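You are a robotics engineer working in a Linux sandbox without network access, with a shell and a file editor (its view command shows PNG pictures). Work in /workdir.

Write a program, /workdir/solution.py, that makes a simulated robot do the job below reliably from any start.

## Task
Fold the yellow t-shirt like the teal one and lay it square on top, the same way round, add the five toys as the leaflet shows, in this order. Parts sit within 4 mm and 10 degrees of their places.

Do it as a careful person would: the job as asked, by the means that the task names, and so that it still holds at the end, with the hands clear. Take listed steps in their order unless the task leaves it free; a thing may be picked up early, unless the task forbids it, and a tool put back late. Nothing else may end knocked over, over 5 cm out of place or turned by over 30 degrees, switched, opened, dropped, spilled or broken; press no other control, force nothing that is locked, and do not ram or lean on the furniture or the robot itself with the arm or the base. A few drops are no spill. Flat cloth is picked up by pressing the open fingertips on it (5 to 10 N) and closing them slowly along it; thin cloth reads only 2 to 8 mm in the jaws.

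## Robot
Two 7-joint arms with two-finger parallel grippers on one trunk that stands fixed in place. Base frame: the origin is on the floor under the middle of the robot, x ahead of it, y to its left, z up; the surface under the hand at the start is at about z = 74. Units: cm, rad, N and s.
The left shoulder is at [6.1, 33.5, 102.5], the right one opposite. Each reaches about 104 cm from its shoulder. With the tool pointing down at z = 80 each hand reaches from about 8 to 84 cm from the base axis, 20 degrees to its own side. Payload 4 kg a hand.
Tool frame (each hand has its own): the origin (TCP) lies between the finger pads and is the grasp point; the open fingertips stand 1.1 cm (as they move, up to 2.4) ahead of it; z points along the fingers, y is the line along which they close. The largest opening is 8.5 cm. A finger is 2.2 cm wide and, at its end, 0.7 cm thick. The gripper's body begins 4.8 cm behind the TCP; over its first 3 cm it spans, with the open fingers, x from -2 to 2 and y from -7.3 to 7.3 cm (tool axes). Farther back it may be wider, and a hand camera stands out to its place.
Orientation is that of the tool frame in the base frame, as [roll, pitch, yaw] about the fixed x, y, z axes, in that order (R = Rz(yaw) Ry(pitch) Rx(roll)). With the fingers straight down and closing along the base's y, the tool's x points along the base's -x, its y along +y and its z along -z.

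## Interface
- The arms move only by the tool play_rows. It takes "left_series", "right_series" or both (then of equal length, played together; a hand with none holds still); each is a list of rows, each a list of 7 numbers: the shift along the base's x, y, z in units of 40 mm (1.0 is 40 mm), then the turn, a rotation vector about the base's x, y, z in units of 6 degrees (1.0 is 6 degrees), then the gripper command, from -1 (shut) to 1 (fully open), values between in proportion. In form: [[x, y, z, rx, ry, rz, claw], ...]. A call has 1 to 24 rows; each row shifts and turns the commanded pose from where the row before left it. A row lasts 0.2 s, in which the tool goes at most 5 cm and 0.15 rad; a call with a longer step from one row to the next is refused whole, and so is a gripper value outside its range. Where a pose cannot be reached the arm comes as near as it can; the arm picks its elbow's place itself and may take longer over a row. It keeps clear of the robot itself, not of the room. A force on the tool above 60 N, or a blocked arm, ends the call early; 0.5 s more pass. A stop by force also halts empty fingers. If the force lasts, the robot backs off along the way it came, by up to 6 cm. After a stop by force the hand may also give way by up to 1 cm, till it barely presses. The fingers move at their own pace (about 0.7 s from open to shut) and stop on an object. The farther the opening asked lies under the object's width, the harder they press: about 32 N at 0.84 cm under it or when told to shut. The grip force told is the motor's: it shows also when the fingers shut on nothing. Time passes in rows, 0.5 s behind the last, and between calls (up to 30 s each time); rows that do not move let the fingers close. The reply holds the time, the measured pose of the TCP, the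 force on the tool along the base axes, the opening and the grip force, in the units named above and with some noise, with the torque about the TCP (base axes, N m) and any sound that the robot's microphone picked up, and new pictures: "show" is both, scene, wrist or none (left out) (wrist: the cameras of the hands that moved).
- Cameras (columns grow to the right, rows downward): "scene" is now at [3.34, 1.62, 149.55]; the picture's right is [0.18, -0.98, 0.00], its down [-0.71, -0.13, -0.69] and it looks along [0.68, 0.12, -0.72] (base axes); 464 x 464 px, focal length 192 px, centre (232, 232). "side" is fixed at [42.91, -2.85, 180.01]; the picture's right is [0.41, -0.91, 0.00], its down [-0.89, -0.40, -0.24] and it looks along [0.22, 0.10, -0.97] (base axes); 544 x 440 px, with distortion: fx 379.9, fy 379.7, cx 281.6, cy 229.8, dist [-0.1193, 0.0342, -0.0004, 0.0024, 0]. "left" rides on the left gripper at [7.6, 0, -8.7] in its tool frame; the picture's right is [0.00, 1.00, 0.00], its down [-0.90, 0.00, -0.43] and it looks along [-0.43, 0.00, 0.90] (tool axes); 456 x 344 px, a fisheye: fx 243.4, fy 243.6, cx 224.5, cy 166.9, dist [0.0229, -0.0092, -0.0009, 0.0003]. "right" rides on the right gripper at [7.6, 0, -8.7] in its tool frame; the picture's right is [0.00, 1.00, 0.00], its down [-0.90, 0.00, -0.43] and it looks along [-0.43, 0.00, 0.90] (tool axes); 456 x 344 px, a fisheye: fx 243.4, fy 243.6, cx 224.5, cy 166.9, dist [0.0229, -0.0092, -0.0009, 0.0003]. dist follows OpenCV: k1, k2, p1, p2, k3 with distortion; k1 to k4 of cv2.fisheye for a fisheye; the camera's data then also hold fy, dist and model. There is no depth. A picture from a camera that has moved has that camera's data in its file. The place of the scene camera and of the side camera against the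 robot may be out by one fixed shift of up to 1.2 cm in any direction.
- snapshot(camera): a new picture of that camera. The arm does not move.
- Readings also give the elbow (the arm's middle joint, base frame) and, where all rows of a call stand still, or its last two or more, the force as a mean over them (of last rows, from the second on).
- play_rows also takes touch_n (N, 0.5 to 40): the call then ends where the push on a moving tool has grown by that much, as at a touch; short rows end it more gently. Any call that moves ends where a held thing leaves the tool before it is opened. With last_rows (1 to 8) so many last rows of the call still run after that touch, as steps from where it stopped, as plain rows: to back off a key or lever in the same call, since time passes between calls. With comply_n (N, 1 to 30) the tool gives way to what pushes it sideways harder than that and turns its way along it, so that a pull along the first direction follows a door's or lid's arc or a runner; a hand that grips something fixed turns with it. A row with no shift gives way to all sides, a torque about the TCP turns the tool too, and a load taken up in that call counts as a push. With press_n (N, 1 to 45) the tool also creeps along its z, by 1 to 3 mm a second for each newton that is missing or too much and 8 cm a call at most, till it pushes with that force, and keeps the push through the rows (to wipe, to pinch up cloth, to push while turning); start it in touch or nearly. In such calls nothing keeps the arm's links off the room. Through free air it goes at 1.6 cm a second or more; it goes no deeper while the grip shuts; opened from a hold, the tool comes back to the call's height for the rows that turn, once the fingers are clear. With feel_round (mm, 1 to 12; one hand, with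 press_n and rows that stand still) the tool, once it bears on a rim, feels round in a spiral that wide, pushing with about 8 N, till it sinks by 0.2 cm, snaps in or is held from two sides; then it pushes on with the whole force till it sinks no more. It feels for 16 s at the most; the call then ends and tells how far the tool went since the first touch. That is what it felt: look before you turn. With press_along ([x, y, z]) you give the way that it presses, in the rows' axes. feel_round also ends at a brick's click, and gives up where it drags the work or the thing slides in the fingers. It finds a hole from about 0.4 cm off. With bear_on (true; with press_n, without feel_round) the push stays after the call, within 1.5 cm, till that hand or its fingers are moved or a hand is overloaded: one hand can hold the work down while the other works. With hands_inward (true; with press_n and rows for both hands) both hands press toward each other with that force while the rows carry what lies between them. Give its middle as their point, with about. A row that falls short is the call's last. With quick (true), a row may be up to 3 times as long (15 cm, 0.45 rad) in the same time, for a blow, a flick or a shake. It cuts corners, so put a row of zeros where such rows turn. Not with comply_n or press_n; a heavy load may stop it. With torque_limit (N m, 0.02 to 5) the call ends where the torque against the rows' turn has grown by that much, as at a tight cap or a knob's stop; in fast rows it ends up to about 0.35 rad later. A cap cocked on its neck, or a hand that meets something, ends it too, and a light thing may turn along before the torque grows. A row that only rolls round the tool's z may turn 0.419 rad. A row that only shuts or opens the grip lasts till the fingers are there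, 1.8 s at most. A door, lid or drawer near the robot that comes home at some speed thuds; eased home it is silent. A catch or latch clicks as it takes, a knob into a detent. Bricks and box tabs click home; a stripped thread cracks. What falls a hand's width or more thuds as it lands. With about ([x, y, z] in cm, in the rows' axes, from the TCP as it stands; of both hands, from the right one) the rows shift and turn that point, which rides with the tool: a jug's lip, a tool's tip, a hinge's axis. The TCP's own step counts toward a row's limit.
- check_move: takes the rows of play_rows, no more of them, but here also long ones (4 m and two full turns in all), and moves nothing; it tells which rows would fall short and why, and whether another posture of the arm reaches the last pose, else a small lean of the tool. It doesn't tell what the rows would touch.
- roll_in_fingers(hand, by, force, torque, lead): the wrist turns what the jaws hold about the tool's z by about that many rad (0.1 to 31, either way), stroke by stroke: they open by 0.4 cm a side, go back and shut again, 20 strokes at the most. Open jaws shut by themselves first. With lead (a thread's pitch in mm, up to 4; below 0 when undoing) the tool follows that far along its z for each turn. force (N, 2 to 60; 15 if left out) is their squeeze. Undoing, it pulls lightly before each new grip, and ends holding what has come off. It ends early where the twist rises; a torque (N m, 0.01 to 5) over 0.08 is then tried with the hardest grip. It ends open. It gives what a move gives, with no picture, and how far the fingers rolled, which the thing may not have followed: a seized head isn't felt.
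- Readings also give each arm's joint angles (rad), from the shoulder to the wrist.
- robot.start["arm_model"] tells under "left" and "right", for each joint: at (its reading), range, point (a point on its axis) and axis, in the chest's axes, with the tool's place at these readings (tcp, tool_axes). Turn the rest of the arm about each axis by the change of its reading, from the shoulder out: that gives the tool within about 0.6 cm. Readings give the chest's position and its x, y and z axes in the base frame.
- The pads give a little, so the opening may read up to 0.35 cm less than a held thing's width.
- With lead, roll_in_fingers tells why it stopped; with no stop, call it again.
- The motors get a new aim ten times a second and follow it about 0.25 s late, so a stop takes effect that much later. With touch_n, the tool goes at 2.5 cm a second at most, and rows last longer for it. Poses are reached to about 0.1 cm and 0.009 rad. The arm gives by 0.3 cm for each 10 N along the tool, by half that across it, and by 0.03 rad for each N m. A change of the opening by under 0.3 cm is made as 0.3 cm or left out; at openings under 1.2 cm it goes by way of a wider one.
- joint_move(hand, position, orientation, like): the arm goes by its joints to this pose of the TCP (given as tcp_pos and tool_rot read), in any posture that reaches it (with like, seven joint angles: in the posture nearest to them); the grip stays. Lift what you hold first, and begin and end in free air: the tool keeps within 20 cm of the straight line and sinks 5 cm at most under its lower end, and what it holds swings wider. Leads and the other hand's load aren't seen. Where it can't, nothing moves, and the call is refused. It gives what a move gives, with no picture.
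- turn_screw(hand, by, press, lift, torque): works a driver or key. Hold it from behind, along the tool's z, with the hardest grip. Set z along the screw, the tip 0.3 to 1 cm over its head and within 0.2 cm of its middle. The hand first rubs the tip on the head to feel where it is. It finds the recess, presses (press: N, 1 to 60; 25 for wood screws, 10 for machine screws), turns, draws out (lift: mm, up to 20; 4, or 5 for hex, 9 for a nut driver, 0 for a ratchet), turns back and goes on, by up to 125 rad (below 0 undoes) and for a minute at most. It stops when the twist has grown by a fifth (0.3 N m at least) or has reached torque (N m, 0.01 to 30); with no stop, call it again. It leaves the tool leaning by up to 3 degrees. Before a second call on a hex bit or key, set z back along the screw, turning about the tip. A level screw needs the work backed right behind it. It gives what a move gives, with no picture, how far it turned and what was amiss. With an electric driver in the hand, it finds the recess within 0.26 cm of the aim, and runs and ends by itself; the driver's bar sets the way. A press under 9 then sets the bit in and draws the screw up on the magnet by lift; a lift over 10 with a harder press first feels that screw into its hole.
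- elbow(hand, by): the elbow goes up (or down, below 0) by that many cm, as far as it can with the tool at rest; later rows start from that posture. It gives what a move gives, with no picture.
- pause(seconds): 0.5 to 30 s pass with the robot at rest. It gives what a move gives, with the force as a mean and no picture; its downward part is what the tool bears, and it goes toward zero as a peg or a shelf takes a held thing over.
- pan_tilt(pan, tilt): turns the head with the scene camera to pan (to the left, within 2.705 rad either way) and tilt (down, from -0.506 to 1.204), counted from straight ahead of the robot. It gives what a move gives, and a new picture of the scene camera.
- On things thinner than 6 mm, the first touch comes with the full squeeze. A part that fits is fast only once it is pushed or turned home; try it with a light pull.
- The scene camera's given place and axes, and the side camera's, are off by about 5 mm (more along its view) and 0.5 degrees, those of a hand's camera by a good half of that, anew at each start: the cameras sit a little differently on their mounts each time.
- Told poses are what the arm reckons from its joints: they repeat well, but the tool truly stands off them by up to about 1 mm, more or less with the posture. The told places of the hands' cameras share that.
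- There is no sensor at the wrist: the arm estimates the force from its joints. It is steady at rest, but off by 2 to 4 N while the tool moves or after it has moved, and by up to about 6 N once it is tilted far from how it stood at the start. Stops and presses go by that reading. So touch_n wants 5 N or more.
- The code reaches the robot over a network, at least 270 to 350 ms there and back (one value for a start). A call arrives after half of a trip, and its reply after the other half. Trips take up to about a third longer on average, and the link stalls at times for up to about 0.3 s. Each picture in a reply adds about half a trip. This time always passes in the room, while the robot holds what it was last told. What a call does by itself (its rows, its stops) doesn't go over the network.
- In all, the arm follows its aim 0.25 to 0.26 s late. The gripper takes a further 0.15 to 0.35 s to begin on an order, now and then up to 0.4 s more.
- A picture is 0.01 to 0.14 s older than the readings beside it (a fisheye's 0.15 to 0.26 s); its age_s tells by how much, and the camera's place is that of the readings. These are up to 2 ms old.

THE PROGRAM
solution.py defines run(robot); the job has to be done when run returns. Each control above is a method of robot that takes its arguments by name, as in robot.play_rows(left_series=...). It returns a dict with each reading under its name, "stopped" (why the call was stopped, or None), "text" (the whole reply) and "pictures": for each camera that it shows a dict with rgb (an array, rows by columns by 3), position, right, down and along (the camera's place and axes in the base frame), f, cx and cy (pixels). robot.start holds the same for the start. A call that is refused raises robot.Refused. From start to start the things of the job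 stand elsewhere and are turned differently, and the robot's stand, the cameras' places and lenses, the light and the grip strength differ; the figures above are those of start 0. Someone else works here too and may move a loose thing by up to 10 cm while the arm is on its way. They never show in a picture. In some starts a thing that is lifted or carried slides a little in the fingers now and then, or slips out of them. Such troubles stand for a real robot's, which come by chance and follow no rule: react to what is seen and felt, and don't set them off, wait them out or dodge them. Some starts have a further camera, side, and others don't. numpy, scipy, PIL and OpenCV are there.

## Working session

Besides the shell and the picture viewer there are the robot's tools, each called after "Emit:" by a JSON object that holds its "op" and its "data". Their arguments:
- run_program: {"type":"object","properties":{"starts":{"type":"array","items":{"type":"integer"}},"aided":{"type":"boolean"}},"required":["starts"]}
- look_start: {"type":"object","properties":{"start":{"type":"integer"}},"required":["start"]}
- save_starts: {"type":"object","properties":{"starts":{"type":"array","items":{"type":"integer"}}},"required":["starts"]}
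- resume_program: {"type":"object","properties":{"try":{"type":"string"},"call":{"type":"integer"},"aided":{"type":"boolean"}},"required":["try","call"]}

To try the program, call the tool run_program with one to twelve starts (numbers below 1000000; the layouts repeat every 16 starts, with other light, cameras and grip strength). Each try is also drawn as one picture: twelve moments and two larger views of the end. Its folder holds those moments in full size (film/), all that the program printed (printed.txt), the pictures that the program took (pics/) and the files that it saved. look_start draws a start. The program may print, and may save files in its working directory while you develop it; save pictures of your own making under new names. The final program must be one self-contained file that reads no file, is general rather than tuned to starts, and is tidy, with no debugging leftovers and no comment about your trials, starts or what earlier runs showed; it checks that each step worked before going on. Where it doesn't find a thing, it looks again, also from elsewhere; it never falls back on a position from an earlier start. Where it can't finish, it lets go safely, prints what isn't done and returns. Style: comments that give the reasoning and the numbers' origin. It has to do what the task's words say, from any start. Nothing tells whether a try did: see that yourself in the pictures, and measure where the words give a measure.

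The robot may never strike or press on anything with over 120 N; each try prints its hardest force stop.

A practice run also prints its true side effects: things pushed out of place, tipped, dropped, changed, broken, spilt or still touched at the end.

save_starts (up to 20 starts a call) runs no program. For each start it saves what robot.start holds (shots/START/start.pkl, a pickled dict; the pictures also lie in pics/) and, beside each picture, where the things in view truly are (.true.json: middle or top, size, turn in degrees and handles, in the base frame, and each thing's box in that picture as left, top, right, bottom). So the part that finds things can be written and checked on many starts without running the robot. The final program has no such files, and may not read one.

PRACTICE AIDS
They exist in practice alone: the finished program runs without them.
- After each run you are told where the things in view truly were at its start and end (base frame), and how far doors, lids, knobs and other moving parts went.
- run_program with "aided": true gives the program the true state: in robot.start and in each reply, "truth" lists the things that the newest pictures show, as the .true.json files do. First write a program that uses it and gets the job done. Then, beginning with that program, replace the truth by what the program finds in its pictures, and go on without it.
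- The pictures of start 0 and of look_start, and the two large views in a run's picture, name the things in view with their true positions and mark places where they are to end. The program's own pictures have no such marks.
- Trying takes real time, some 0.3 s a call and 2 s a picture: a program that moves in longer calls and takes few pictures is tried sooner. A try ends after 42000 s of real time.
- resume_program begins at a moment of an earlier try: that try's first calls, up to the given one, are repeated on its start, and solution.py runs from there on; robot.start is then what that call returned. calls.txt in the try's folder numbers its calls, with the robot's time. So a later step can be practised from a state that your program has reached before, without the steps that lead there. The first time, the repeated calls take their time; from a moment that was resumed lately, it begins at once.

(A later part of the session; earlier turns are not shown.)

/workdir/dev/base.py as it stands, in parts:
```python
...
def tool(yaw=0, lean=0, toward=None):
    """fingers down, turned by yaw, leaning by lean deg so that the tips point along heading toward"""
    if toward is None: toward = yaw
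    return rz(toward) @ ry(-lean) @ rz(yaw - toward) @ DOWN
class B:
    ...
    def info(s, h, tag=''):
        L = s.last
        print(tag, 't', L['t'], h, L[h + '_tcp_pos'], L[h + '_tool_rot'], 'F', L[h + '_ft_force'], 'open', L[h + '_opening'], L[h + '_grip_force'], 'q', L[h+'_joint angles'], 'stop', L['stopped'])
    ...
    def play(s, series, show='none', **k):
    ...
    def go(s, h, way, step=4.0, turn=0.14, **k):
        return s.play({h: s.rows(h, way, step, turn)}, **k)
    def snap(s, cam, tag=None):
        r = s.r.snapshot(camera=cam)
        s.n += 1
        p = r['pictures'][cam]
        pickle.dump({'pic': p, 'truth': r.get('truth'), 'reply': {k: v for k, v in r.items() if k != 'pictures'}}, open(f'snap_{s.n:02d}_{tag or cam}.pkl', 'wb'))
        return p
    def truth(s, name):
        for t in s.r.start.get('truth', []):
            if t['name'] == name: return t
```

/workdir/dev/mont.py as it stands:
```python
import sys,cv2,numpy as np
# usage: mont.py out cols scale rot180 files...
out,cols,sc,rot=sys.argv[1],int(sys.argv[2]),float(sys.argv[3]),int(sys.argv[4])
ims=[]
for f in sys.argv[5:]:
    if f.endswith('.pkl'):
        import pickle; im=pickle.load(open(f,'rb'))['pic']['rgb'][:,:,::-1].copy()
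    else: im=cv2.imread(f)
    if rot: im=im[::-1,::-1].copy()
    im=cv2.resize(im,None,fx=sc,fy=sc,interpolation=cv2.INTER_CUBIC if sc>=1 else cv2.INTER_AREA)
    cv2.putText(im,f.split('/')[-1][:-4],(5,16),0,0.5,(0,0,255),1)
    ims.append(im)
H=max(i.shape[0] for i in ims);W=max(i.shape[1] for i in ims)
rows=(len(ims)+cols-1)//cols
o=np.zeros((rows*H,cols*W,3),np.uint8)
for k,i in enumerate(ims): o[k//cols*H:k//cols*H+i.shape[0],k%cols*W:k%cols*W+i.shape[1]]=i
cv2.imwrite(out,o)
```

View /workdir/view/a.png

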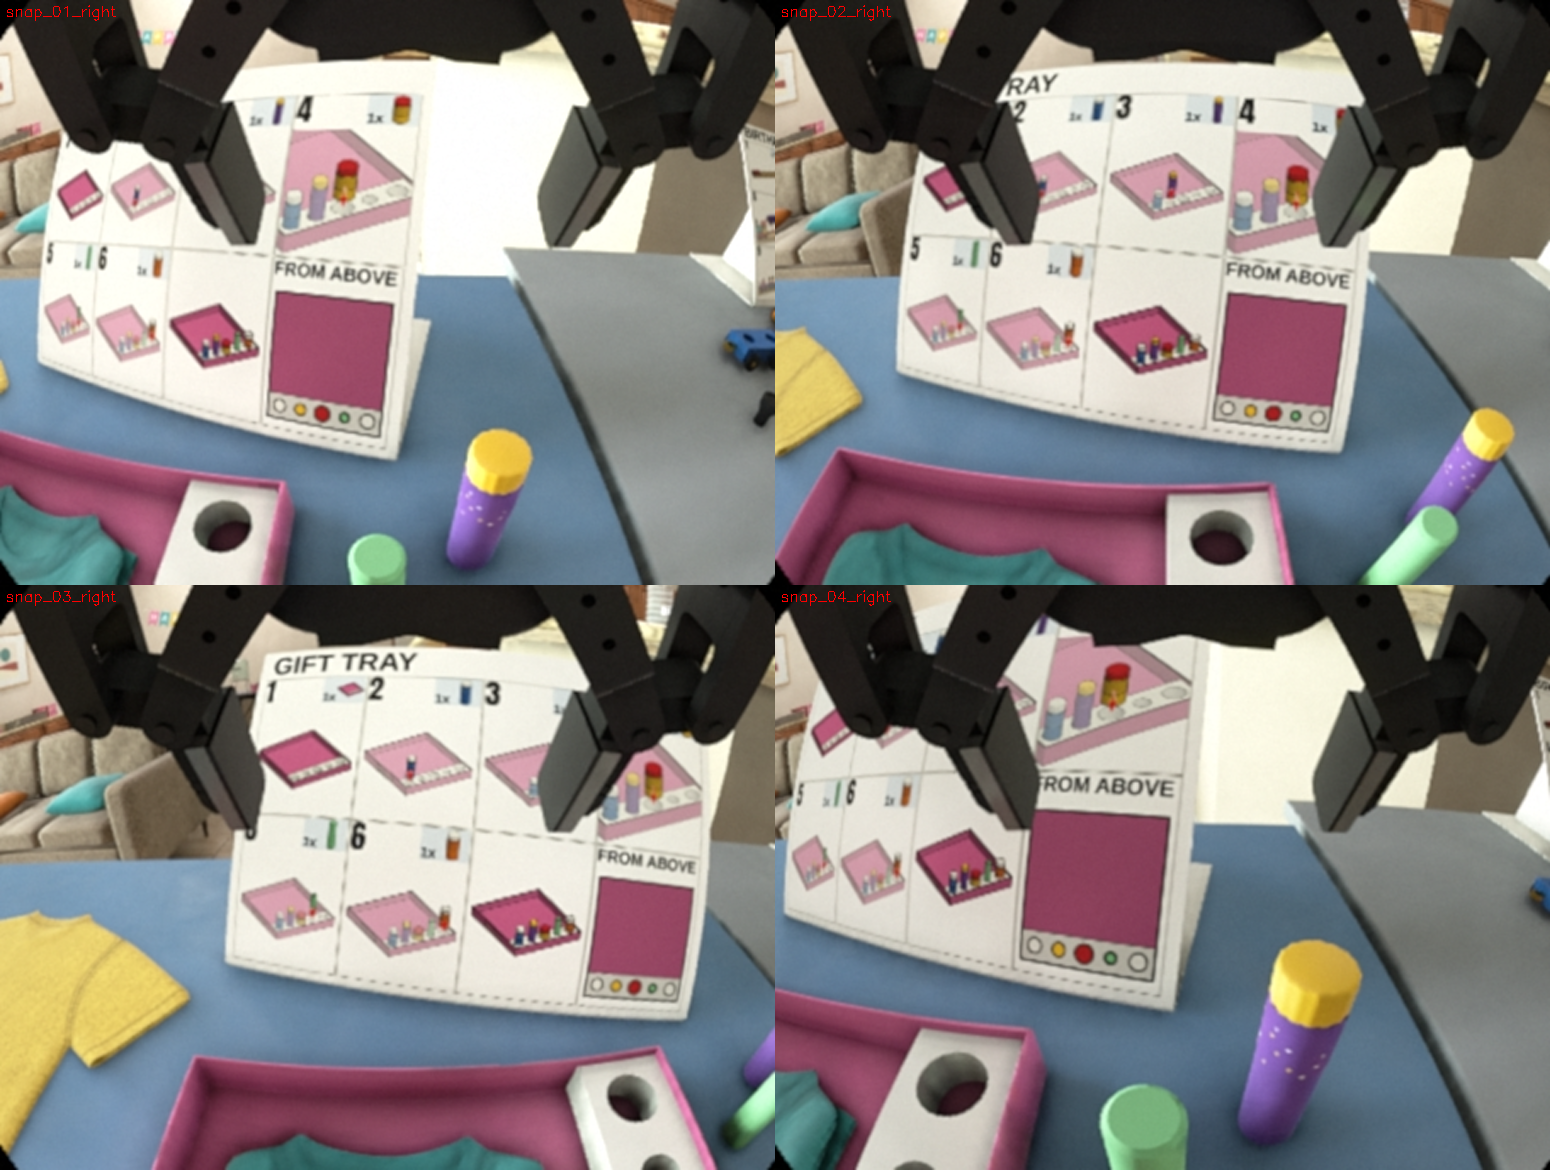

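View /workdir/view/b.png

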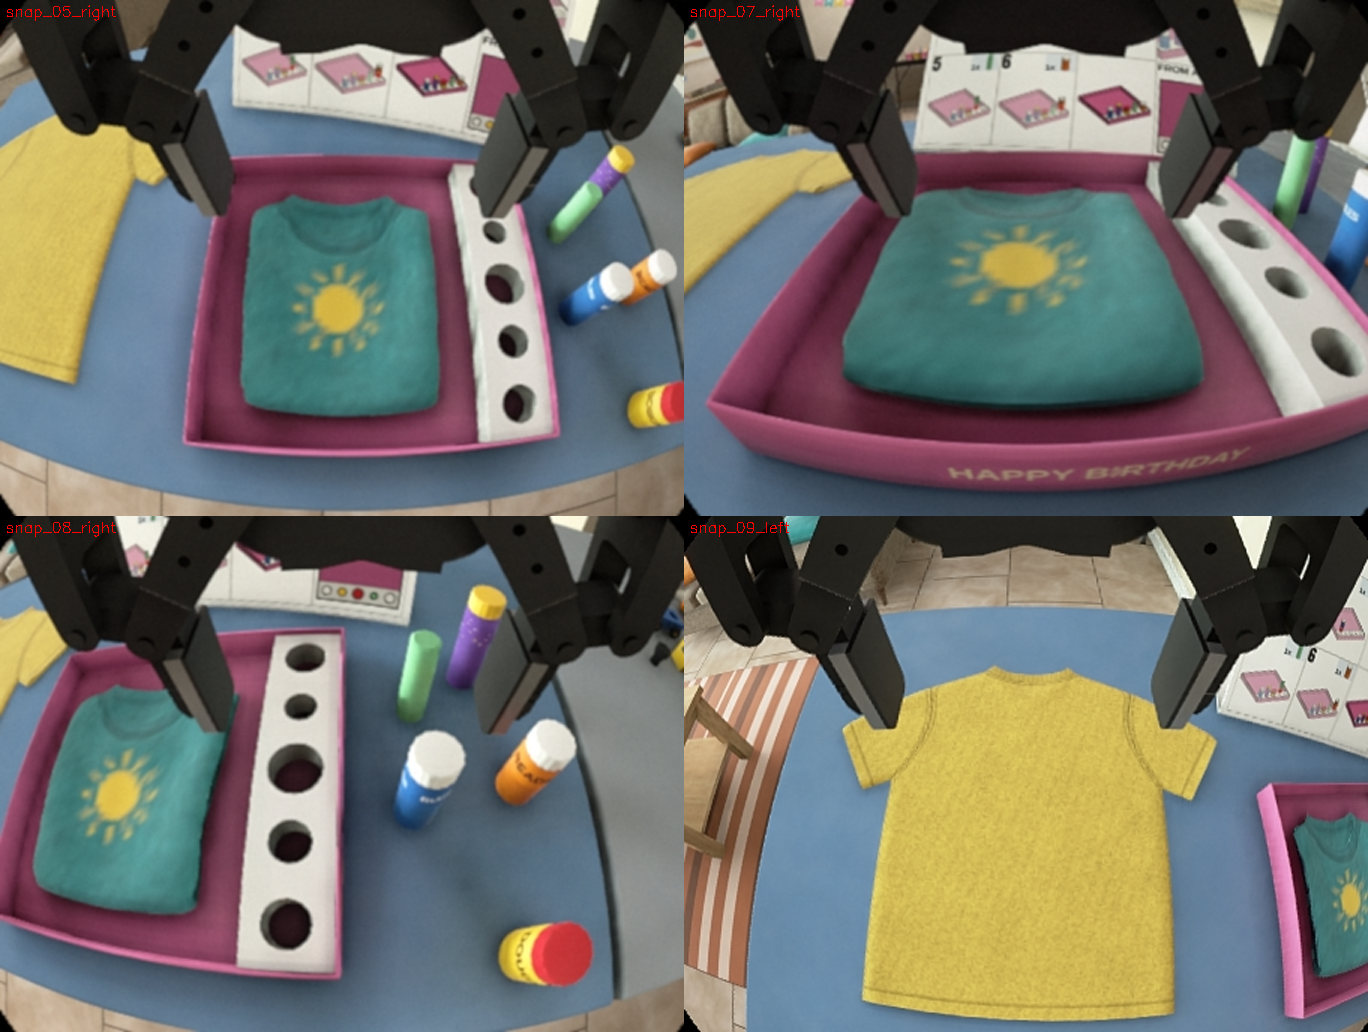

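```bash
cd /workdir
cat > dev/cam.py <<'EOF'
import numpy as np, cv2, pickle, json
def project(p, P):
    d = np.asarray(P, float) - np.asarray(p['position'])
    x, y, z = d @ np.asarray(p['right']), d @ np.asarray(p['down']), d @ np.asarray(p['along'])
    fy = p.get('fy', p['f'])
    if p.get('model') == 'fisheye':
        r = np.hypot(x, y) + 1e-9; th = np.arctan2(r, z); k = p['dist']
        s = th * (1 + k[0]*th**2 + k[1]*th**4 + k[2]*th**6 + k[3]*th**8) / r
        u, v = x * s, y * s; ok = th < 1.3
    else:
        ok = z > 1; z = np.maximum(z, 1); u, v = x / z, y / z
        if 'dist' in p:
            k = p['dist']; r2 = u*u + v*v; s = 1 + k[0]*r2 + k[1]*r2*r2; ok &= r2 < 1.5
            u, v = u*s + 2*k[2]*u*v + k[3]*(r2 + 2*u*u), v*s + k[2]*(r2 + 2*v*v) + 2*k[3]*u*v
    return np.where(ok, p['f']*u + p['cx'], -99), np.where(ok, fy*v + p['cy'], -99)
def ortho(p, o, ang, ur, vr, z, ppc=10, grid=True):
    """picture up = u axis, picture left = +v"""
    U, V = np.meshgrid(np.arange(ur[1], ur[0], -1/ppc), np.arange(vr[1], vr[0], -1/ppc), indexing='ij')
    c, s = np.cos(ang), np.sin(ang)
    P = np.stack([o[0] + c*U - s*V, o[1] + s*U + c*V, np.full_like(U, z)], -1)
    u, v = project(p, P)
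    im = cv2.remap(np.ascontiguousarray(p['rgb'][:, :, ::-1]), u.astype('f4') - 0.5, v.astype('f4') - 0.5, cv2.INTER_CUBIC)
    if grid:
        ov = im.copy()
        for a in range(int(np.ceil(ur[0]/5))*5, int(ur[1])+1, 5):
            r = int(round((ur[1]-a)*ppc)); cv2.line(ov, (0, r), (im.shape[1], r), (255,255,255), 1); cv2.putText(im, str(a), (2, r-2), 0, 0.35, (0,0,255), 1); cv2.putText(ov, str(a), (2, r-2), 0, 0.35, (0,0,255), 1)
        for a in range(int(np.ceil(vr[0]/5))*5, int(vr[1])+1, 5):
            r = int(round((vr[1]-a)*ppc)); cv2.line(ov, (r, 0), (r, im.shape[0]), (255,255,255), 1); cv2.putText(im, str(a), (r+2, im.shape[0]-4), 0, 0.35, (0,0,255), 1); cv2.putText(ov, str(a), (r+2, im.shape[0]-4), 0, 0.35, (0,0,255), 1)
        im = cv2.addWeighted(im, 0.7, ov, 0.3, 0)
    return im
def load(f):
    if f.endswith('.pkl'): return pickle.load(open(f, 'rb'))['pic']
    p = json.load(open(f[:-4] + '.json')); p['rgb'] = cv2.imread(f)[:, :, ::-1]; return p
EOF
python3 -c "
import sys; sys.path.insert(0,'dev')
from cam import *
a=ortho(load('runs/002_start0/snap_09_left.pkl'),(54.8,42.05),np.arctan2(40.5-42.05,98.1-54.8),(-14,66),(-35,45),74.3,10)
b=ortho(load('runs/002_start0/snap_05_right.pkl'),(65,-5.5),0,(-20,20),(-20,20),77.2,20)
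cv2.imwrite('view/a.png',np.hstack([a,b]))
"
```

```text
(no output)
```

View /workdir/view/a.png

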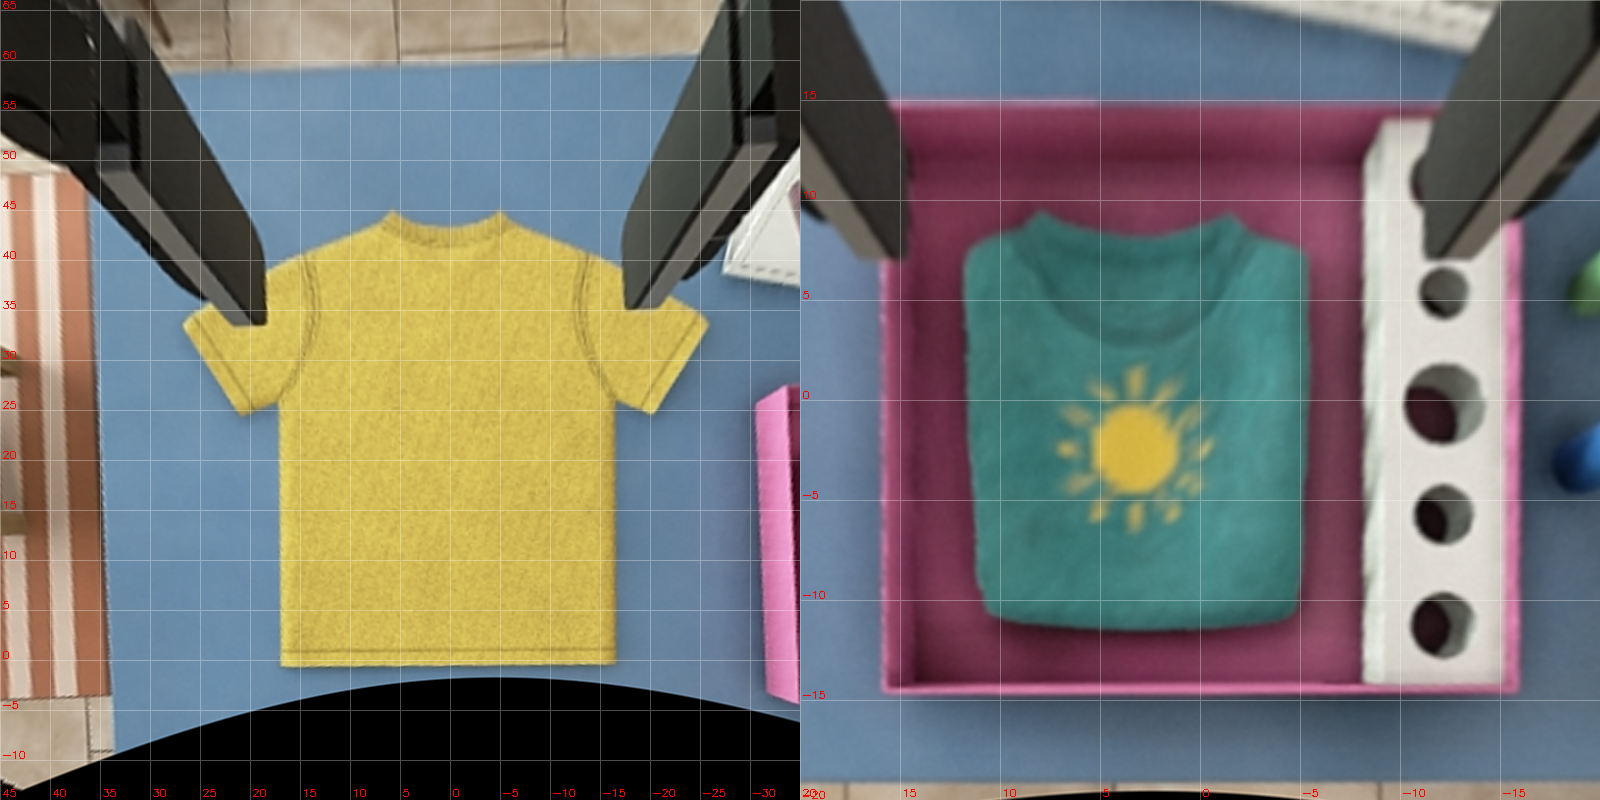

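```bash
cd /workdir
cat >> dev/base.py <<'EOF'
    def pinch(s, h, p, R, opening=4.0, press=7, n=8, z0=78.0):
        g = opening / 4.26 - 1
        s.go(h, [([p[0], p[1], z0 + 5], R, g), ([p[0], p[1], z0],)]); 
        s.go(h, [([p[0], p[1], 74.5],)], step=0.4, touch_n=5); s.info(h, 'touch')
        s.play({h: [[0]*6 + [g]]*2 + [[0]*6 + [g + (-1 - g) * (i + 1) / n] for i in range(n)] + [[0]*6 + [-1]]*2}, press_n=press); s.info(h, 'shut')
class Shirt:
    def __init__(s, t):
        c = np.array(t['own_corners'])[:, :2]; s.o = (c[0] + c[1]) / 2
        d = np.array(t['neck'][:2]) - s.o; s.u = d / np.linalg.norm(d); s.v = np.array([-s.u[1], s.u[0]]); s.yaw = np.degrees(np.arctan2(s.u[1], s.u[0]))
    def __call__(s, u, v, z): return np.array([*(s.o + u * s.u + v * s.v), z])
EOF
cat > dev/e2.py <<'EOF'
def run(robot):
    b = B(robot); S = Shirt(b.truth('yellow t-shirt'))
    R = tool(S.yaw)
    b.go('right', [([45, 0, 92], tool(60, 45))])
    b.pinch('left', S(19, -14.3, 0), R, 4.0); b.snap('left'); b.snap('right')
    b.go('left', [(S(19, -14, 80),)], step=1); b.info('left'); b.snap('left'); b.snap('right')
    b.go('left', [(S(19, -12, 83),),(S(19, -9, 84),)], step=1); b.info('left'); b.snap('left'); b.snap('right')
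    b.go('left', [(S(19, -6, 82),), (S(19, -4, 78),)], step=1); b.info('left'); b.snap('left'); b.snap('right')
    b.go('left', [(None, None, -0.2, 3), (None,None,None,2), (S(19, -4, 85),), (S(15, 0, 105),)]); b.info('left'); b.snap('left'); b.snap('right')
EOF
cat dev/base.py dev/e2.py > solution.py
```

```text
(no output)
```

Emit:
{"op": "run_program", "data": {"starts": [12], "aided": true}}

```text
start 12: the program ran to its end; ended at 34 s after 18 calls; force stops 0; side effects: none; picture: runs/003_start12/film.png
truly, at the start (base frame, cm): yellow t-shirt middle [56.4, 43.8, 74.2], its own corners (two of the hem, then the upper outer ends) [[32.2, 28.7, 74.2], [34.4, 61.9, 74.2], [69.5, 68.2, 74.3], [66.2, 17.9, 74.3]], the middle of its top edge [76.6, 42.4, 74.2], 100% lying open; bubble bottle middle [36.9, -30.4, 78.6], turned 52.0 degrees; kaleidoscope middle [43.7, -30.7, 79.2], turned -13.0 degrees; dough tub middle [63.3, -26.4, 77.3], turned -156.0 degrees; sidewalk chalk middle [59.1, -33.3, 78.5], turned 97.0 degrees; bead tube middle [53.4, -26.1, 77.9], turned -117.0 degrees; folded teal t-shirt middle [49.9, -2.3, 75.4], turned -90.0 degrees; gift tray middle [50.0, -5.5, 75.8], turned -90.0 degrees
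truly, at the end (base frame, cm): yellow t-shirt middle [55.8, 44.2, 74.4], its own corners (two of the hem, then the upper outer ends) [[38.9, 28.2, 74.2], [34.1, 60.0, 74.2], [68.7, 66.9, 74.2], [58.2, 23.5, 74.1]], the middle of its top edge [76.0, 41.2, 74.2], 87% lying open; bubble bottle middle [36.9, -30.4, 78.6], turned 52.0 degrees; kaleidoscope middle [43.7, -30.7, 79.2], turned -13.0 degrees; dough tub middle [63.3, -26.4, 77.3], turned -156.0 degrees; sidewalk chalk middle [59.1, -33.3, 78.5], turned 97.0 degrees; bead tube middle [53.4, -26.1, 77.9], turned -117.0 degrees; folded teal t-shirt middle [49.9, -2.3, 75.4], turned -90.0 degrees; gift tray middle [50.0, -5.5, 75.8], turned -90.0 degrees; gift tray leaflet middle [83.8, -14.6, 87.3], turned -102.0 degrees
touch t 8.6 left [51.31, 29.71, 76.46] [-3.141, 0.002, 3.077] F [-1.7, 0.2, 0.4] open 4.0 0.4 q [-0.278, 0.819, -0.539, 1.813, 0.634, 0.688, 2.581] stop stopped in row 6 (left hand): the force on the tool changed by as much as was asked; the commanded pose now lies on the row's line, as far along as the tool got
shut t 18.5 left [51.42, 29.8, 76.64] [3.138, 0.005, 3.075] F [0.7, 0.0, 7.6] open 0.55 3.6 q [-0.279, 0.815, -0.541, 1.813, 0.637, 0.688, 2.58] stop None
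 t 21.2 left [51.2, 30.01, 79.62] [-3.141, 0.003, 3.075] F [-2.4, -1.5, -2.0] open 0.53 2.4 q [-0.318, 0.763, -0.59, 1.803, 0.597, 0.757, 2.618] stop None
 t 24.6 left [51.65, 35.05, 84.0] [-3.141, 0.003, 3.075] F [-0.4, -0.1, -1.7] open 0.53 2.8 q [-0.469, 0.703, -0.66, 1.752, 0.543, 0.874, 2.775] stop None
 t 28.1 left [51.97, 40.07, 77.94] [-3.141, 0.002, 3.075] F [-1.4, -0.5, -0.7] open 0.53 3.0 q [-0.529, 0.819, -0.592, 1.766, 0.635, 0.754, 2.815] stop None
 t 33.1 left [48.25, 44.26, 105.04] [3.14, 0.005, 3.074] F [0.1, 0.8, -0.9] open 3.45 0.0 q [-0.995, 0.613, -1.297, 1.445, 0.59, 1.515, 2.93] stop None
```

```bash
cd /workdir; python3 dev/mont.py view/a.png 4 0.9 1 runs/003_start12/snap_*.pkl
```

```text
(no output)
```

View /workdir/view/a.png

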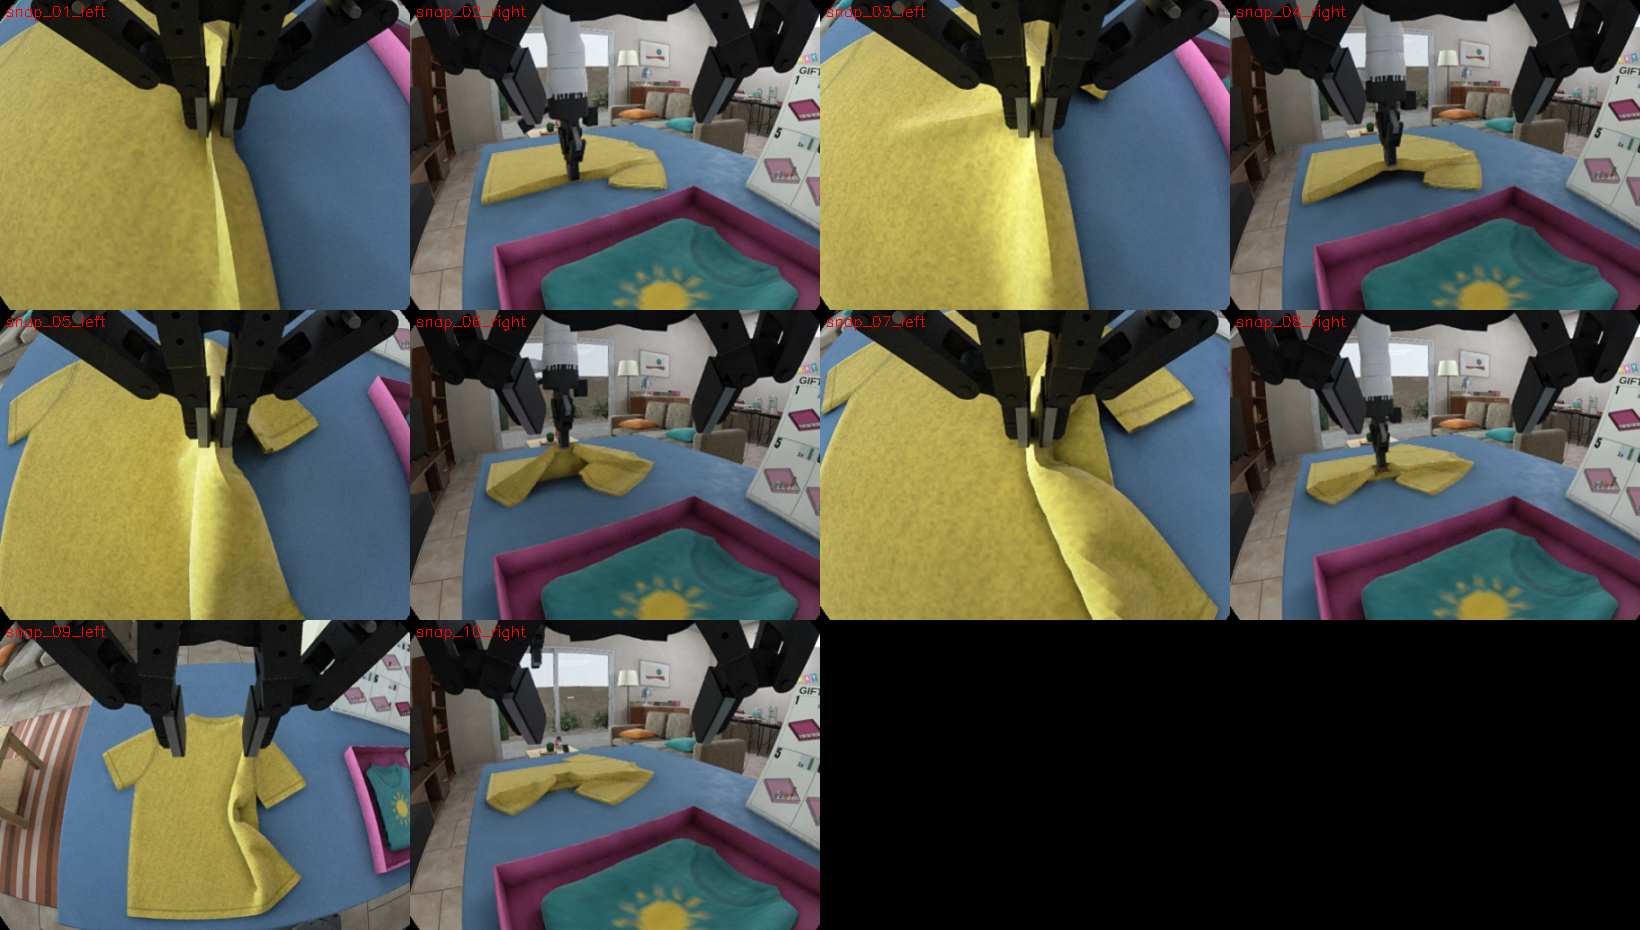

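View /workdir/runs/003_start12/film.png

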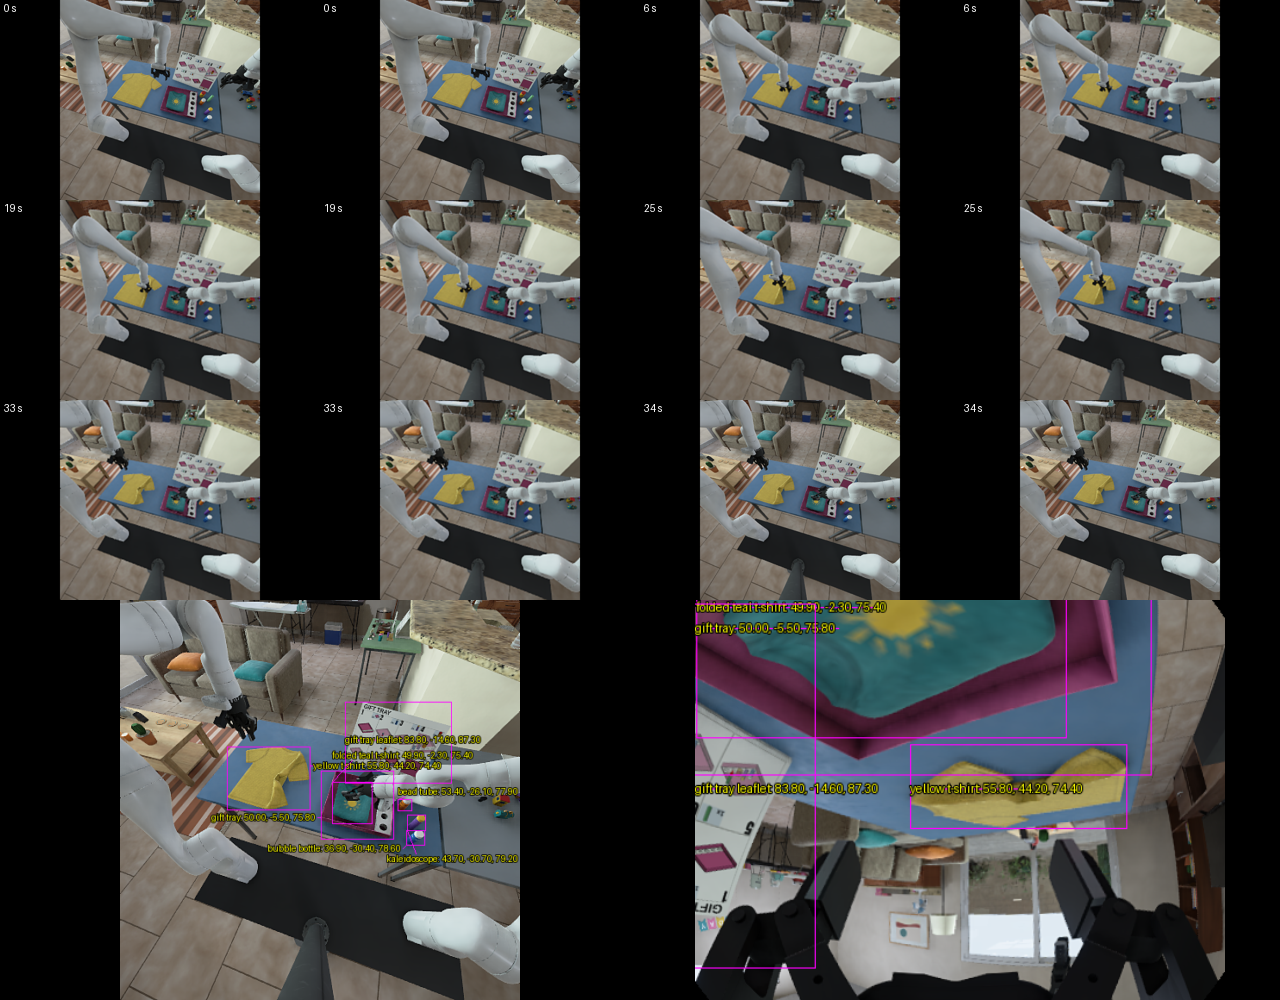

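```bash
cd /workdir; which gcc g++ cc clang tcc rustc go; python3 -c "import numba"
cat > dev/base2.py <<'EOF'
import numpy as np, cv2, pickle, time
from scipy.spatial.transform import Rotation as Rot, Slerp
TABLE = 74.0
H = ('left', 'right')
def rz(a): return Rot.from_euler('z', a, degrees=True).as_matrix()
def ry(a): return Rot.from_euler('y', a, degrees=True).as_matrix()
def rx(a): return Rot.from_euler('x', a, degrees=True).as_matrix()
def tool(heading=0, lean=0): return rz(heading) @ ry(-lean) @ np.diag([1.0, -1.0, -1.0])
def claw(cm): return float(np.clip(cm / 4.26 - 1, -1, 1))
class Frame:
    def __init__(s, o, yaw):
        s.o = np.array(o[:2], float); s.yaw = yaw; a = np.radians(yaw)
        s.u = np.array([np.cos(a), np.sin(a)]); s.v = np.array([-s.u[1], s.u[0]])
    def __call__(s, u, v, h=0): return np.array([*(s.o + u * s.u + v * s.v), TABLE + h])
    def of(s, p): d = np.array(p[:2]) - s.o; return np.array([d @ s.u, d @ s.v])
def shirt_frame(t):
    c = np.array(t['own_corners'])[:, :2]; o = (c[0] + c[1]) / 2; d = np.array(t['neck'][:2]) - o
    return Frame(o, np.degrees(np.arctan2(d[1], d[0])))
SHOULDER = {'left': np.array([6.1, 33.3, 102.5]), 'right': np.array([6.1, -33.3, 102.5])}
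def lean_for(h, G, heading, least=0, reach=71.0):
    for lean in range(int(least), 86):
        R = tool(heading, lean)
        if np.linalg.norm(G + R @ [1.1, 0, -33.4] - SHOULDER[h]) < reach: return lean
    print('NO LEAN', h, G, heading); return 60
class B:
    def __init__(s, robot):
        s.r = robot; s.last = robot.start; s.n = 0; s.t0 = time.time()
        s.grip = {h: claw(robot.start[h + '_opening']) for h in H}
        for h in H:
            if robot.start[h + '_opening'] < 1.6: s.grip[h] = -1.0
        s.off = {h: np.array([-1.1, 0, 2.4]) for h in H}
        s.T = {t['name']: t for t in robot.start.get('truth', [])}
    def pos(s, h): return np.array(s.last[h + '_tcp_pos'], float)
    def rot(s, h): return Rot.from_euler('xyz', s.last[h + '_tool_rot']).as_matrix()
    def tip(s, h): return s.pos(h) + s.rot(h) @ s.off[h]
    def info(s, tag=''):
        L = s.last
        print(f"{tag} t={L['t']} real={time.time()-s.t0:.0f}", 'STOP ' + L['stopped'] if L['stopped'] else '')
        for h in H: print('    ', h[0], np.round(s.tip(h), 1), 'F', L[h + '_ft_force'], 'op', L[h + '_opening'], L[h + '_grip_force'], 'q', np.round(L[h + '_joint angles'], 1), 'elb', np.round(L[h+'_elbow']))
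    def move(s, way, step=4.0, turn=0.13, **k):
        """way: list of {hand: (tip, R, opening), 'n': rows}"""
        hands = [h for h in H if any(h in w for w in way)]
        cur = {h: [s.tip(h), s.rot(h), s.grip[h]] for h in hands}
        rows = {h: [] for h in hands}
        for w in way:
            goal = {}; n = w.get('n', 1)
            for h in hands:
                a = list(w.get(h, ())) + [None] * 3
                goal[h] = [cur[h][0] if a[0] is None else np.array(a[0], float), cur[h][1] if a[1] is None else a[1], cur[h][2] if a[2] is None else claw(a[2])]
                ang = np.linalg.norm(Rot.from_matrix(goal[h][1] @ cur[h][1].T).as_rotvec())
                n = max(n, int(np.ceil(np.linalg.norm(goal[h][0] - cur[h][0]) / w.get('step', step) - 1e-6)), int(np.ceil(ang / turn)))
            for h in hands:
                (p0, R0, g0), (p1, R1, g1) = cur[h], goal[h]
                v = Rot.from_matrix(R1 @ R0.T).as_rotvec()
                tcp = lambda f: p0 + (p1 - p0) * f - Rot.from_rotvec(v * f).as_matrix() @ R0 @ s.off[h]
                for i in range(n):
                    rows[h].append([*((tcp((i + 1) / n) - tcp(i / n)) / 4), *(np.degrees(v) / n / 6), g0 + (g1 - g0) * (i + 1) / n])
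                cur[h] = goal[h]
        s.play(rows, **k)
        for h in hands:
            e = np.linalg.norm(s.tip(h) - cur[h][0]); a = np.degrees(np.linalg.norm(Rot.from_matrix(s.rot(h) @ cur[h][1].T).as_rotvec()))
            if (e > 0.7 or a > 2) and not k: print('  !! short', h, round(e, 1), round(a, 1), np.round(cur[h][0], 1), [l for l in s.last['text'].split('\n') if not any(l.startswith(x) for x in ('t:', 'left_', 'right_', 'chest', 'head'))])
        return s.last
    def play(s, series, show='none', **k):
        n = max(len(v) for v in series.values())
        for i in range(0, n, 24):
            a = {h + '_series': [[float(x) for x in r] for r in v[i:i + 24]] for h, v in series.items()}
            s.last = s.r.play_rows(**a, show=show if i + 24 >= n else 'none', **k)
            for h in series: s.grip[h] = a[h + '_series'][-1][6]
            if s.last['stopped']: print('  !! stopped', s.last['stopped']); break
        return s.last
    def snap(s, cam, tag=''):
        r = s.r.snapshot(camera=cam); s.n += 1
        p = r['pictures'][cam]
        for t in r.get('truth', []): s.T[t['name']] = t
        pickle.dump({'pic': p, 'truth': r.get('truth'), 'reply': {k: v for k, v in r.items() if k != 'pictures'}}, open(f's{s.n:02d}_{tag}_{cam}.pkl', 'wb'))
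        return p
    def shirt(s, tag=''):
        t = s.T['yellow t-shirt']; print('  shirt', tag, {k: v for k, v in t.items() if k not in ('name', 'box', 'corners')}); return t
    def pinch(s, at, opening=4.0, press=7, n=5, air=0):
        """at: {hand: (G, R)}"""
        up = lambda z: {h: (G + [0, 0, z + air], R, opening) for h, (G, R) in at.items()}
        s.move([up(4), dict(up(0.5), step=2)])
        if air: s.info('air'); s.grip.update({h: -1 for h in at}); return
        g = claw(opening)
        s.play({h: [[0] * 6 + [g]] * 3 for h in at}, press_n=press, press_along=[0, 0, -1]); s.info('pressed')
        s.play({h: [[0, 0, -0.002, 0, 0, 0, g + (-1 - g) * (i + 1) / n] for i in range(n)] + [[0, 0, 0.002, 0, 0, 0, -1]] * 2 for h in at}, press_n=press, press_along=[0, 0, -1]); s.info('shut')
EOF
cat > dev/e3.py <<'EOF'
def run(robot, air=AIR):
    b = B(robot); S = shirt_frame(b.T['yellow t-shirt']); tray = np.array(b.T['gift tray']['centre']); teal = tray + [-0.1, 3.2, 0]
    print('tray', tray, 'shirt', S.o, S.yaw)
    F = Frame((max(tray[0] - 17, 42), tray[1] + 22), 0)      # origin: hem end of the first fold line
    A = np.array([0, 0, air])
    # turn hands over
    b.move([{'left': ([55, 25, 100], tool(270, 0)), 'right': ([42, -20, 98], tool(110, 10))},
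            {'left': ([72, 25, 98], tool(0, 25)), 'right': ([45, 0, 92], tool(85, 45))}]); b.info('turned')
    GL, GR = S(33, -22.3), S(2.6, -15.3)
    RL = tool(S.yaw, lean_for('left', GL, S.yaw, 20)); RR = tool(S.yaw + 90, 50)
    b.pinch({'left': (GL, RL), 'right': (GR, RR)}, air=air)
    aL, aR = F(33, -9, 29), F(2.6, -9, 22)
    b.move([{'left': (GL + [0, -3, 10] + A,), 'right': (GR + [0, -2, 6] + A,)},
            {'left': (aL, tool(0, lean_for('left', aL, 0, 40))), 'right': (aR, tool(80, 55))}], step=2.5); b.info('apex')
    b.snap('scene', 'apex'); b.snap('side', 'apex'); t = b.shirt('apex')
    if not air:
        c = F.of(t['own_corners'][1]); d = F.of(t['own_corners'][2]); print('trail', c, d)
        o = F(c[0], c[1] - 7.45); F = Frame(o, np.degrees(np.arctan2(d[1] - 25.2 - (c[1] - 16.65), d[0] - c[0]))); print(F.o, F.yaw)
    eL, eR = F(33, 30, 1.5) + A, F(2.6, 23, 1.5) + A
    b.move([{'left': (F(33, 4, 27),), 'right': (F(2.6, 4, 20),)},
            {'left': (F(33, 21, 11) + A,), 'right': (F(2.6, 20, 5) + A, tool(75, 55))},
            {'left': (eL, tool(0, lean_for('left', eL, 0, 20))), 'right': (eR,)}], step=2.5); b.info('laid')
    b.move([{'left': (None, None, 3), 'right': (None, None, 3), 'n': 2}, {'left': (eL + [0, 3, 0.5],), 'right': (eR + [0, 2, 0.5],), 'n': 3},
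            {'left': (eL + [0, 3, 8],), 'right': (eR + [0, 2, 8],)},
            {'left': (F(25, 12, 30), tool(0, 30), 8.5), 'right': (F(-3, -15, 20), tool(70, 55), 4)}]); b.info('clear')
    b.snap('left', 'flip'); b.snap('side', 'flip'); t = b.shirt('flip')
    # tuck
    if air: C = Frame(F(0, 9.2), F.yaw)
    else:
        n = np.array(t['neck'][:2]); C = Frame(n - 43.3 * F.u, F.yaw); print('centre line in F', F.of(n))
    GL, GR = C(41, 9.2), C(2.8, 9.2)
    RL = tool(F.yaw, lean_for('left', GL, F.yaw, 20)); RR = tool(F.yaw + 75, 50)
    b.pinch({'left': (GL, RL), 'right': (GR, RR)}, air=air)
    aL, aR = F(41, -1, 21), F(2.8, -1, 20)
    b.move([{'left': (GL + [0, -3, 6] + A,), 'right': (GR + [0, -3, 6] + A,)},
            {'left': (aL, tool(0, lean_for('left', aL, 0, 30))), 'right': (aR,)}], step=2.5); b.info('apex2')
    b.snap('scene', 'apex2'); b.snap('side', 'apex2')
    eL, eR = F(41, 17, 1.5) + A, F(2.8, 17, 1.5) + A
    b.move([{'left': (F(41, 10, 8) + A,), 'right': (F(2.8, 10, 7) + A,)},
            {'left': (eL, RL), 'right': (eR,)}], step=2); b.info('laid2')
    b.move([{'left': (None, None, 3), 'right': (None, None, 3), 'n': 2}, {'left': (eL + [0, 3, 0.5],), 'right': (eR + [0, 2, 0.5],), 'n': 3},
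            {'left': (eL + [0, 3, 8],), 'right': (eR + [0, 2, 8],)},
            {'left': (F(25, 9, 28), tool(0, 30), 8.5), 'right': (F(5, -15, 20), tool(80, 55), 5)}]); b.info('clear2')
    b.snap('left', 'tuck'); b.snap('side', 'tuck'); t = b.shirt('tuck')
    # drape
    GL, GR = F(21.5, 16.5), F(21.5, 2)
    RL = tool(F.yaw - 90, 15); RR = tool(F.yaw + 90, lean_for('right', GR, F.yaw + 90, 25))
    b.move([{'left': (GL + [0, 0, 12], RL), 'right': (GR + [0, 0, 12], RR)}])
    b.pinch({'left': (GL, RL), 'right': (GR, RR)}, opening=5.5, air=air)
    P = Frame(teal, 0); RL2, RR2 = ry(-45) @ tool(-90, 25), ry(-45) @ tool(90, 25)
    b.move([{'left': (F(21.5, 16.5, 28), RL2), 'right': (F(21.5, 2, 28), RR2)}], step=2.5); b.info('hang')
    b.snap('scene', 'hang')
    b.move([{'left': (P(12, 7.25, 28),), 'right': (P(12, -7.25, 28),)}], step=2.5); b.info('over')
    b.snap('scene', 'over')
    b.move([{'left': (P(11, 7.25, 24),), 'right': (P(11, -7.25, 24),)}, {'left': (P(-3, 7.25, 9) + A,), 'right': (P(-3, -7.25, 9) + A,)},
            {'left': (P(-9.5, 7.25, 4.6) + A,), 'right': (P(-9.5, -7.25, 4.6) + A,)}], step=2); b.info('laid3')
    b.snap('scene', 'laid3')
    b.move([{'left': (None, None, 3.5), 'right': (None, None, 3.5), 'n': 3}, {'left': (P(-13, 7.25, 7) + A,), 'right': (P(-13, -7.25, 7) + A,), 'n': 3},
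            {'left': (P(-13, 12, 15) + A,), 'right': (P(-13, -12, 15) + A,)},
            {'left': (P(-5, 35, 25), tool(-45, 30)), 'right': (P(0, 0, 22), tool(30, 30), 8.5)}]); b.info('clear3')
    b.snap('right', 'end'); b.snap('side', 'end'); b.shirt('end')
EOF
(echo "AIR=6"; cat dev/base2.py dev/e3.py) > solution.py
```

```text
which: no gcc in (/usr/local/sbin:/usr/local/bin:/usr/sbin:/usr/bin:/sbin:/bin)
which: no g++ in (/usr/local/sbin:/usr/local/bin:/usr/sbin:/usr/bin:/sbin:/bin)
which: no cc in (/usr/local/sbin:/usr/local/bin:/usr/sbin:/usr/bin:/sbin:/bin)
which: no clang in (/usr/local/sbin:/usr/local/bin:/usr/sbin:/usr/bin:/sbin:/bin)
which: no tcc in (/usr/local/sbin:/usr/local/bin:/usr/sbin:/usr/bin:/sbin:/bin)
which: no rustc in (/usr/local/sbin:/usr/local/bin:/usr/sbin:/usr/bin:/sbin:/bin)
which: no go in (/usr/local/sbin:/usr/local/bin:/usr/sbin:/usr/bin:/sbin:/bin)
Traceback (most recent call last):
  File "<string>", line 1, in <module>
    import numba
ModuleNotFoundError: No module named 'numba'
```

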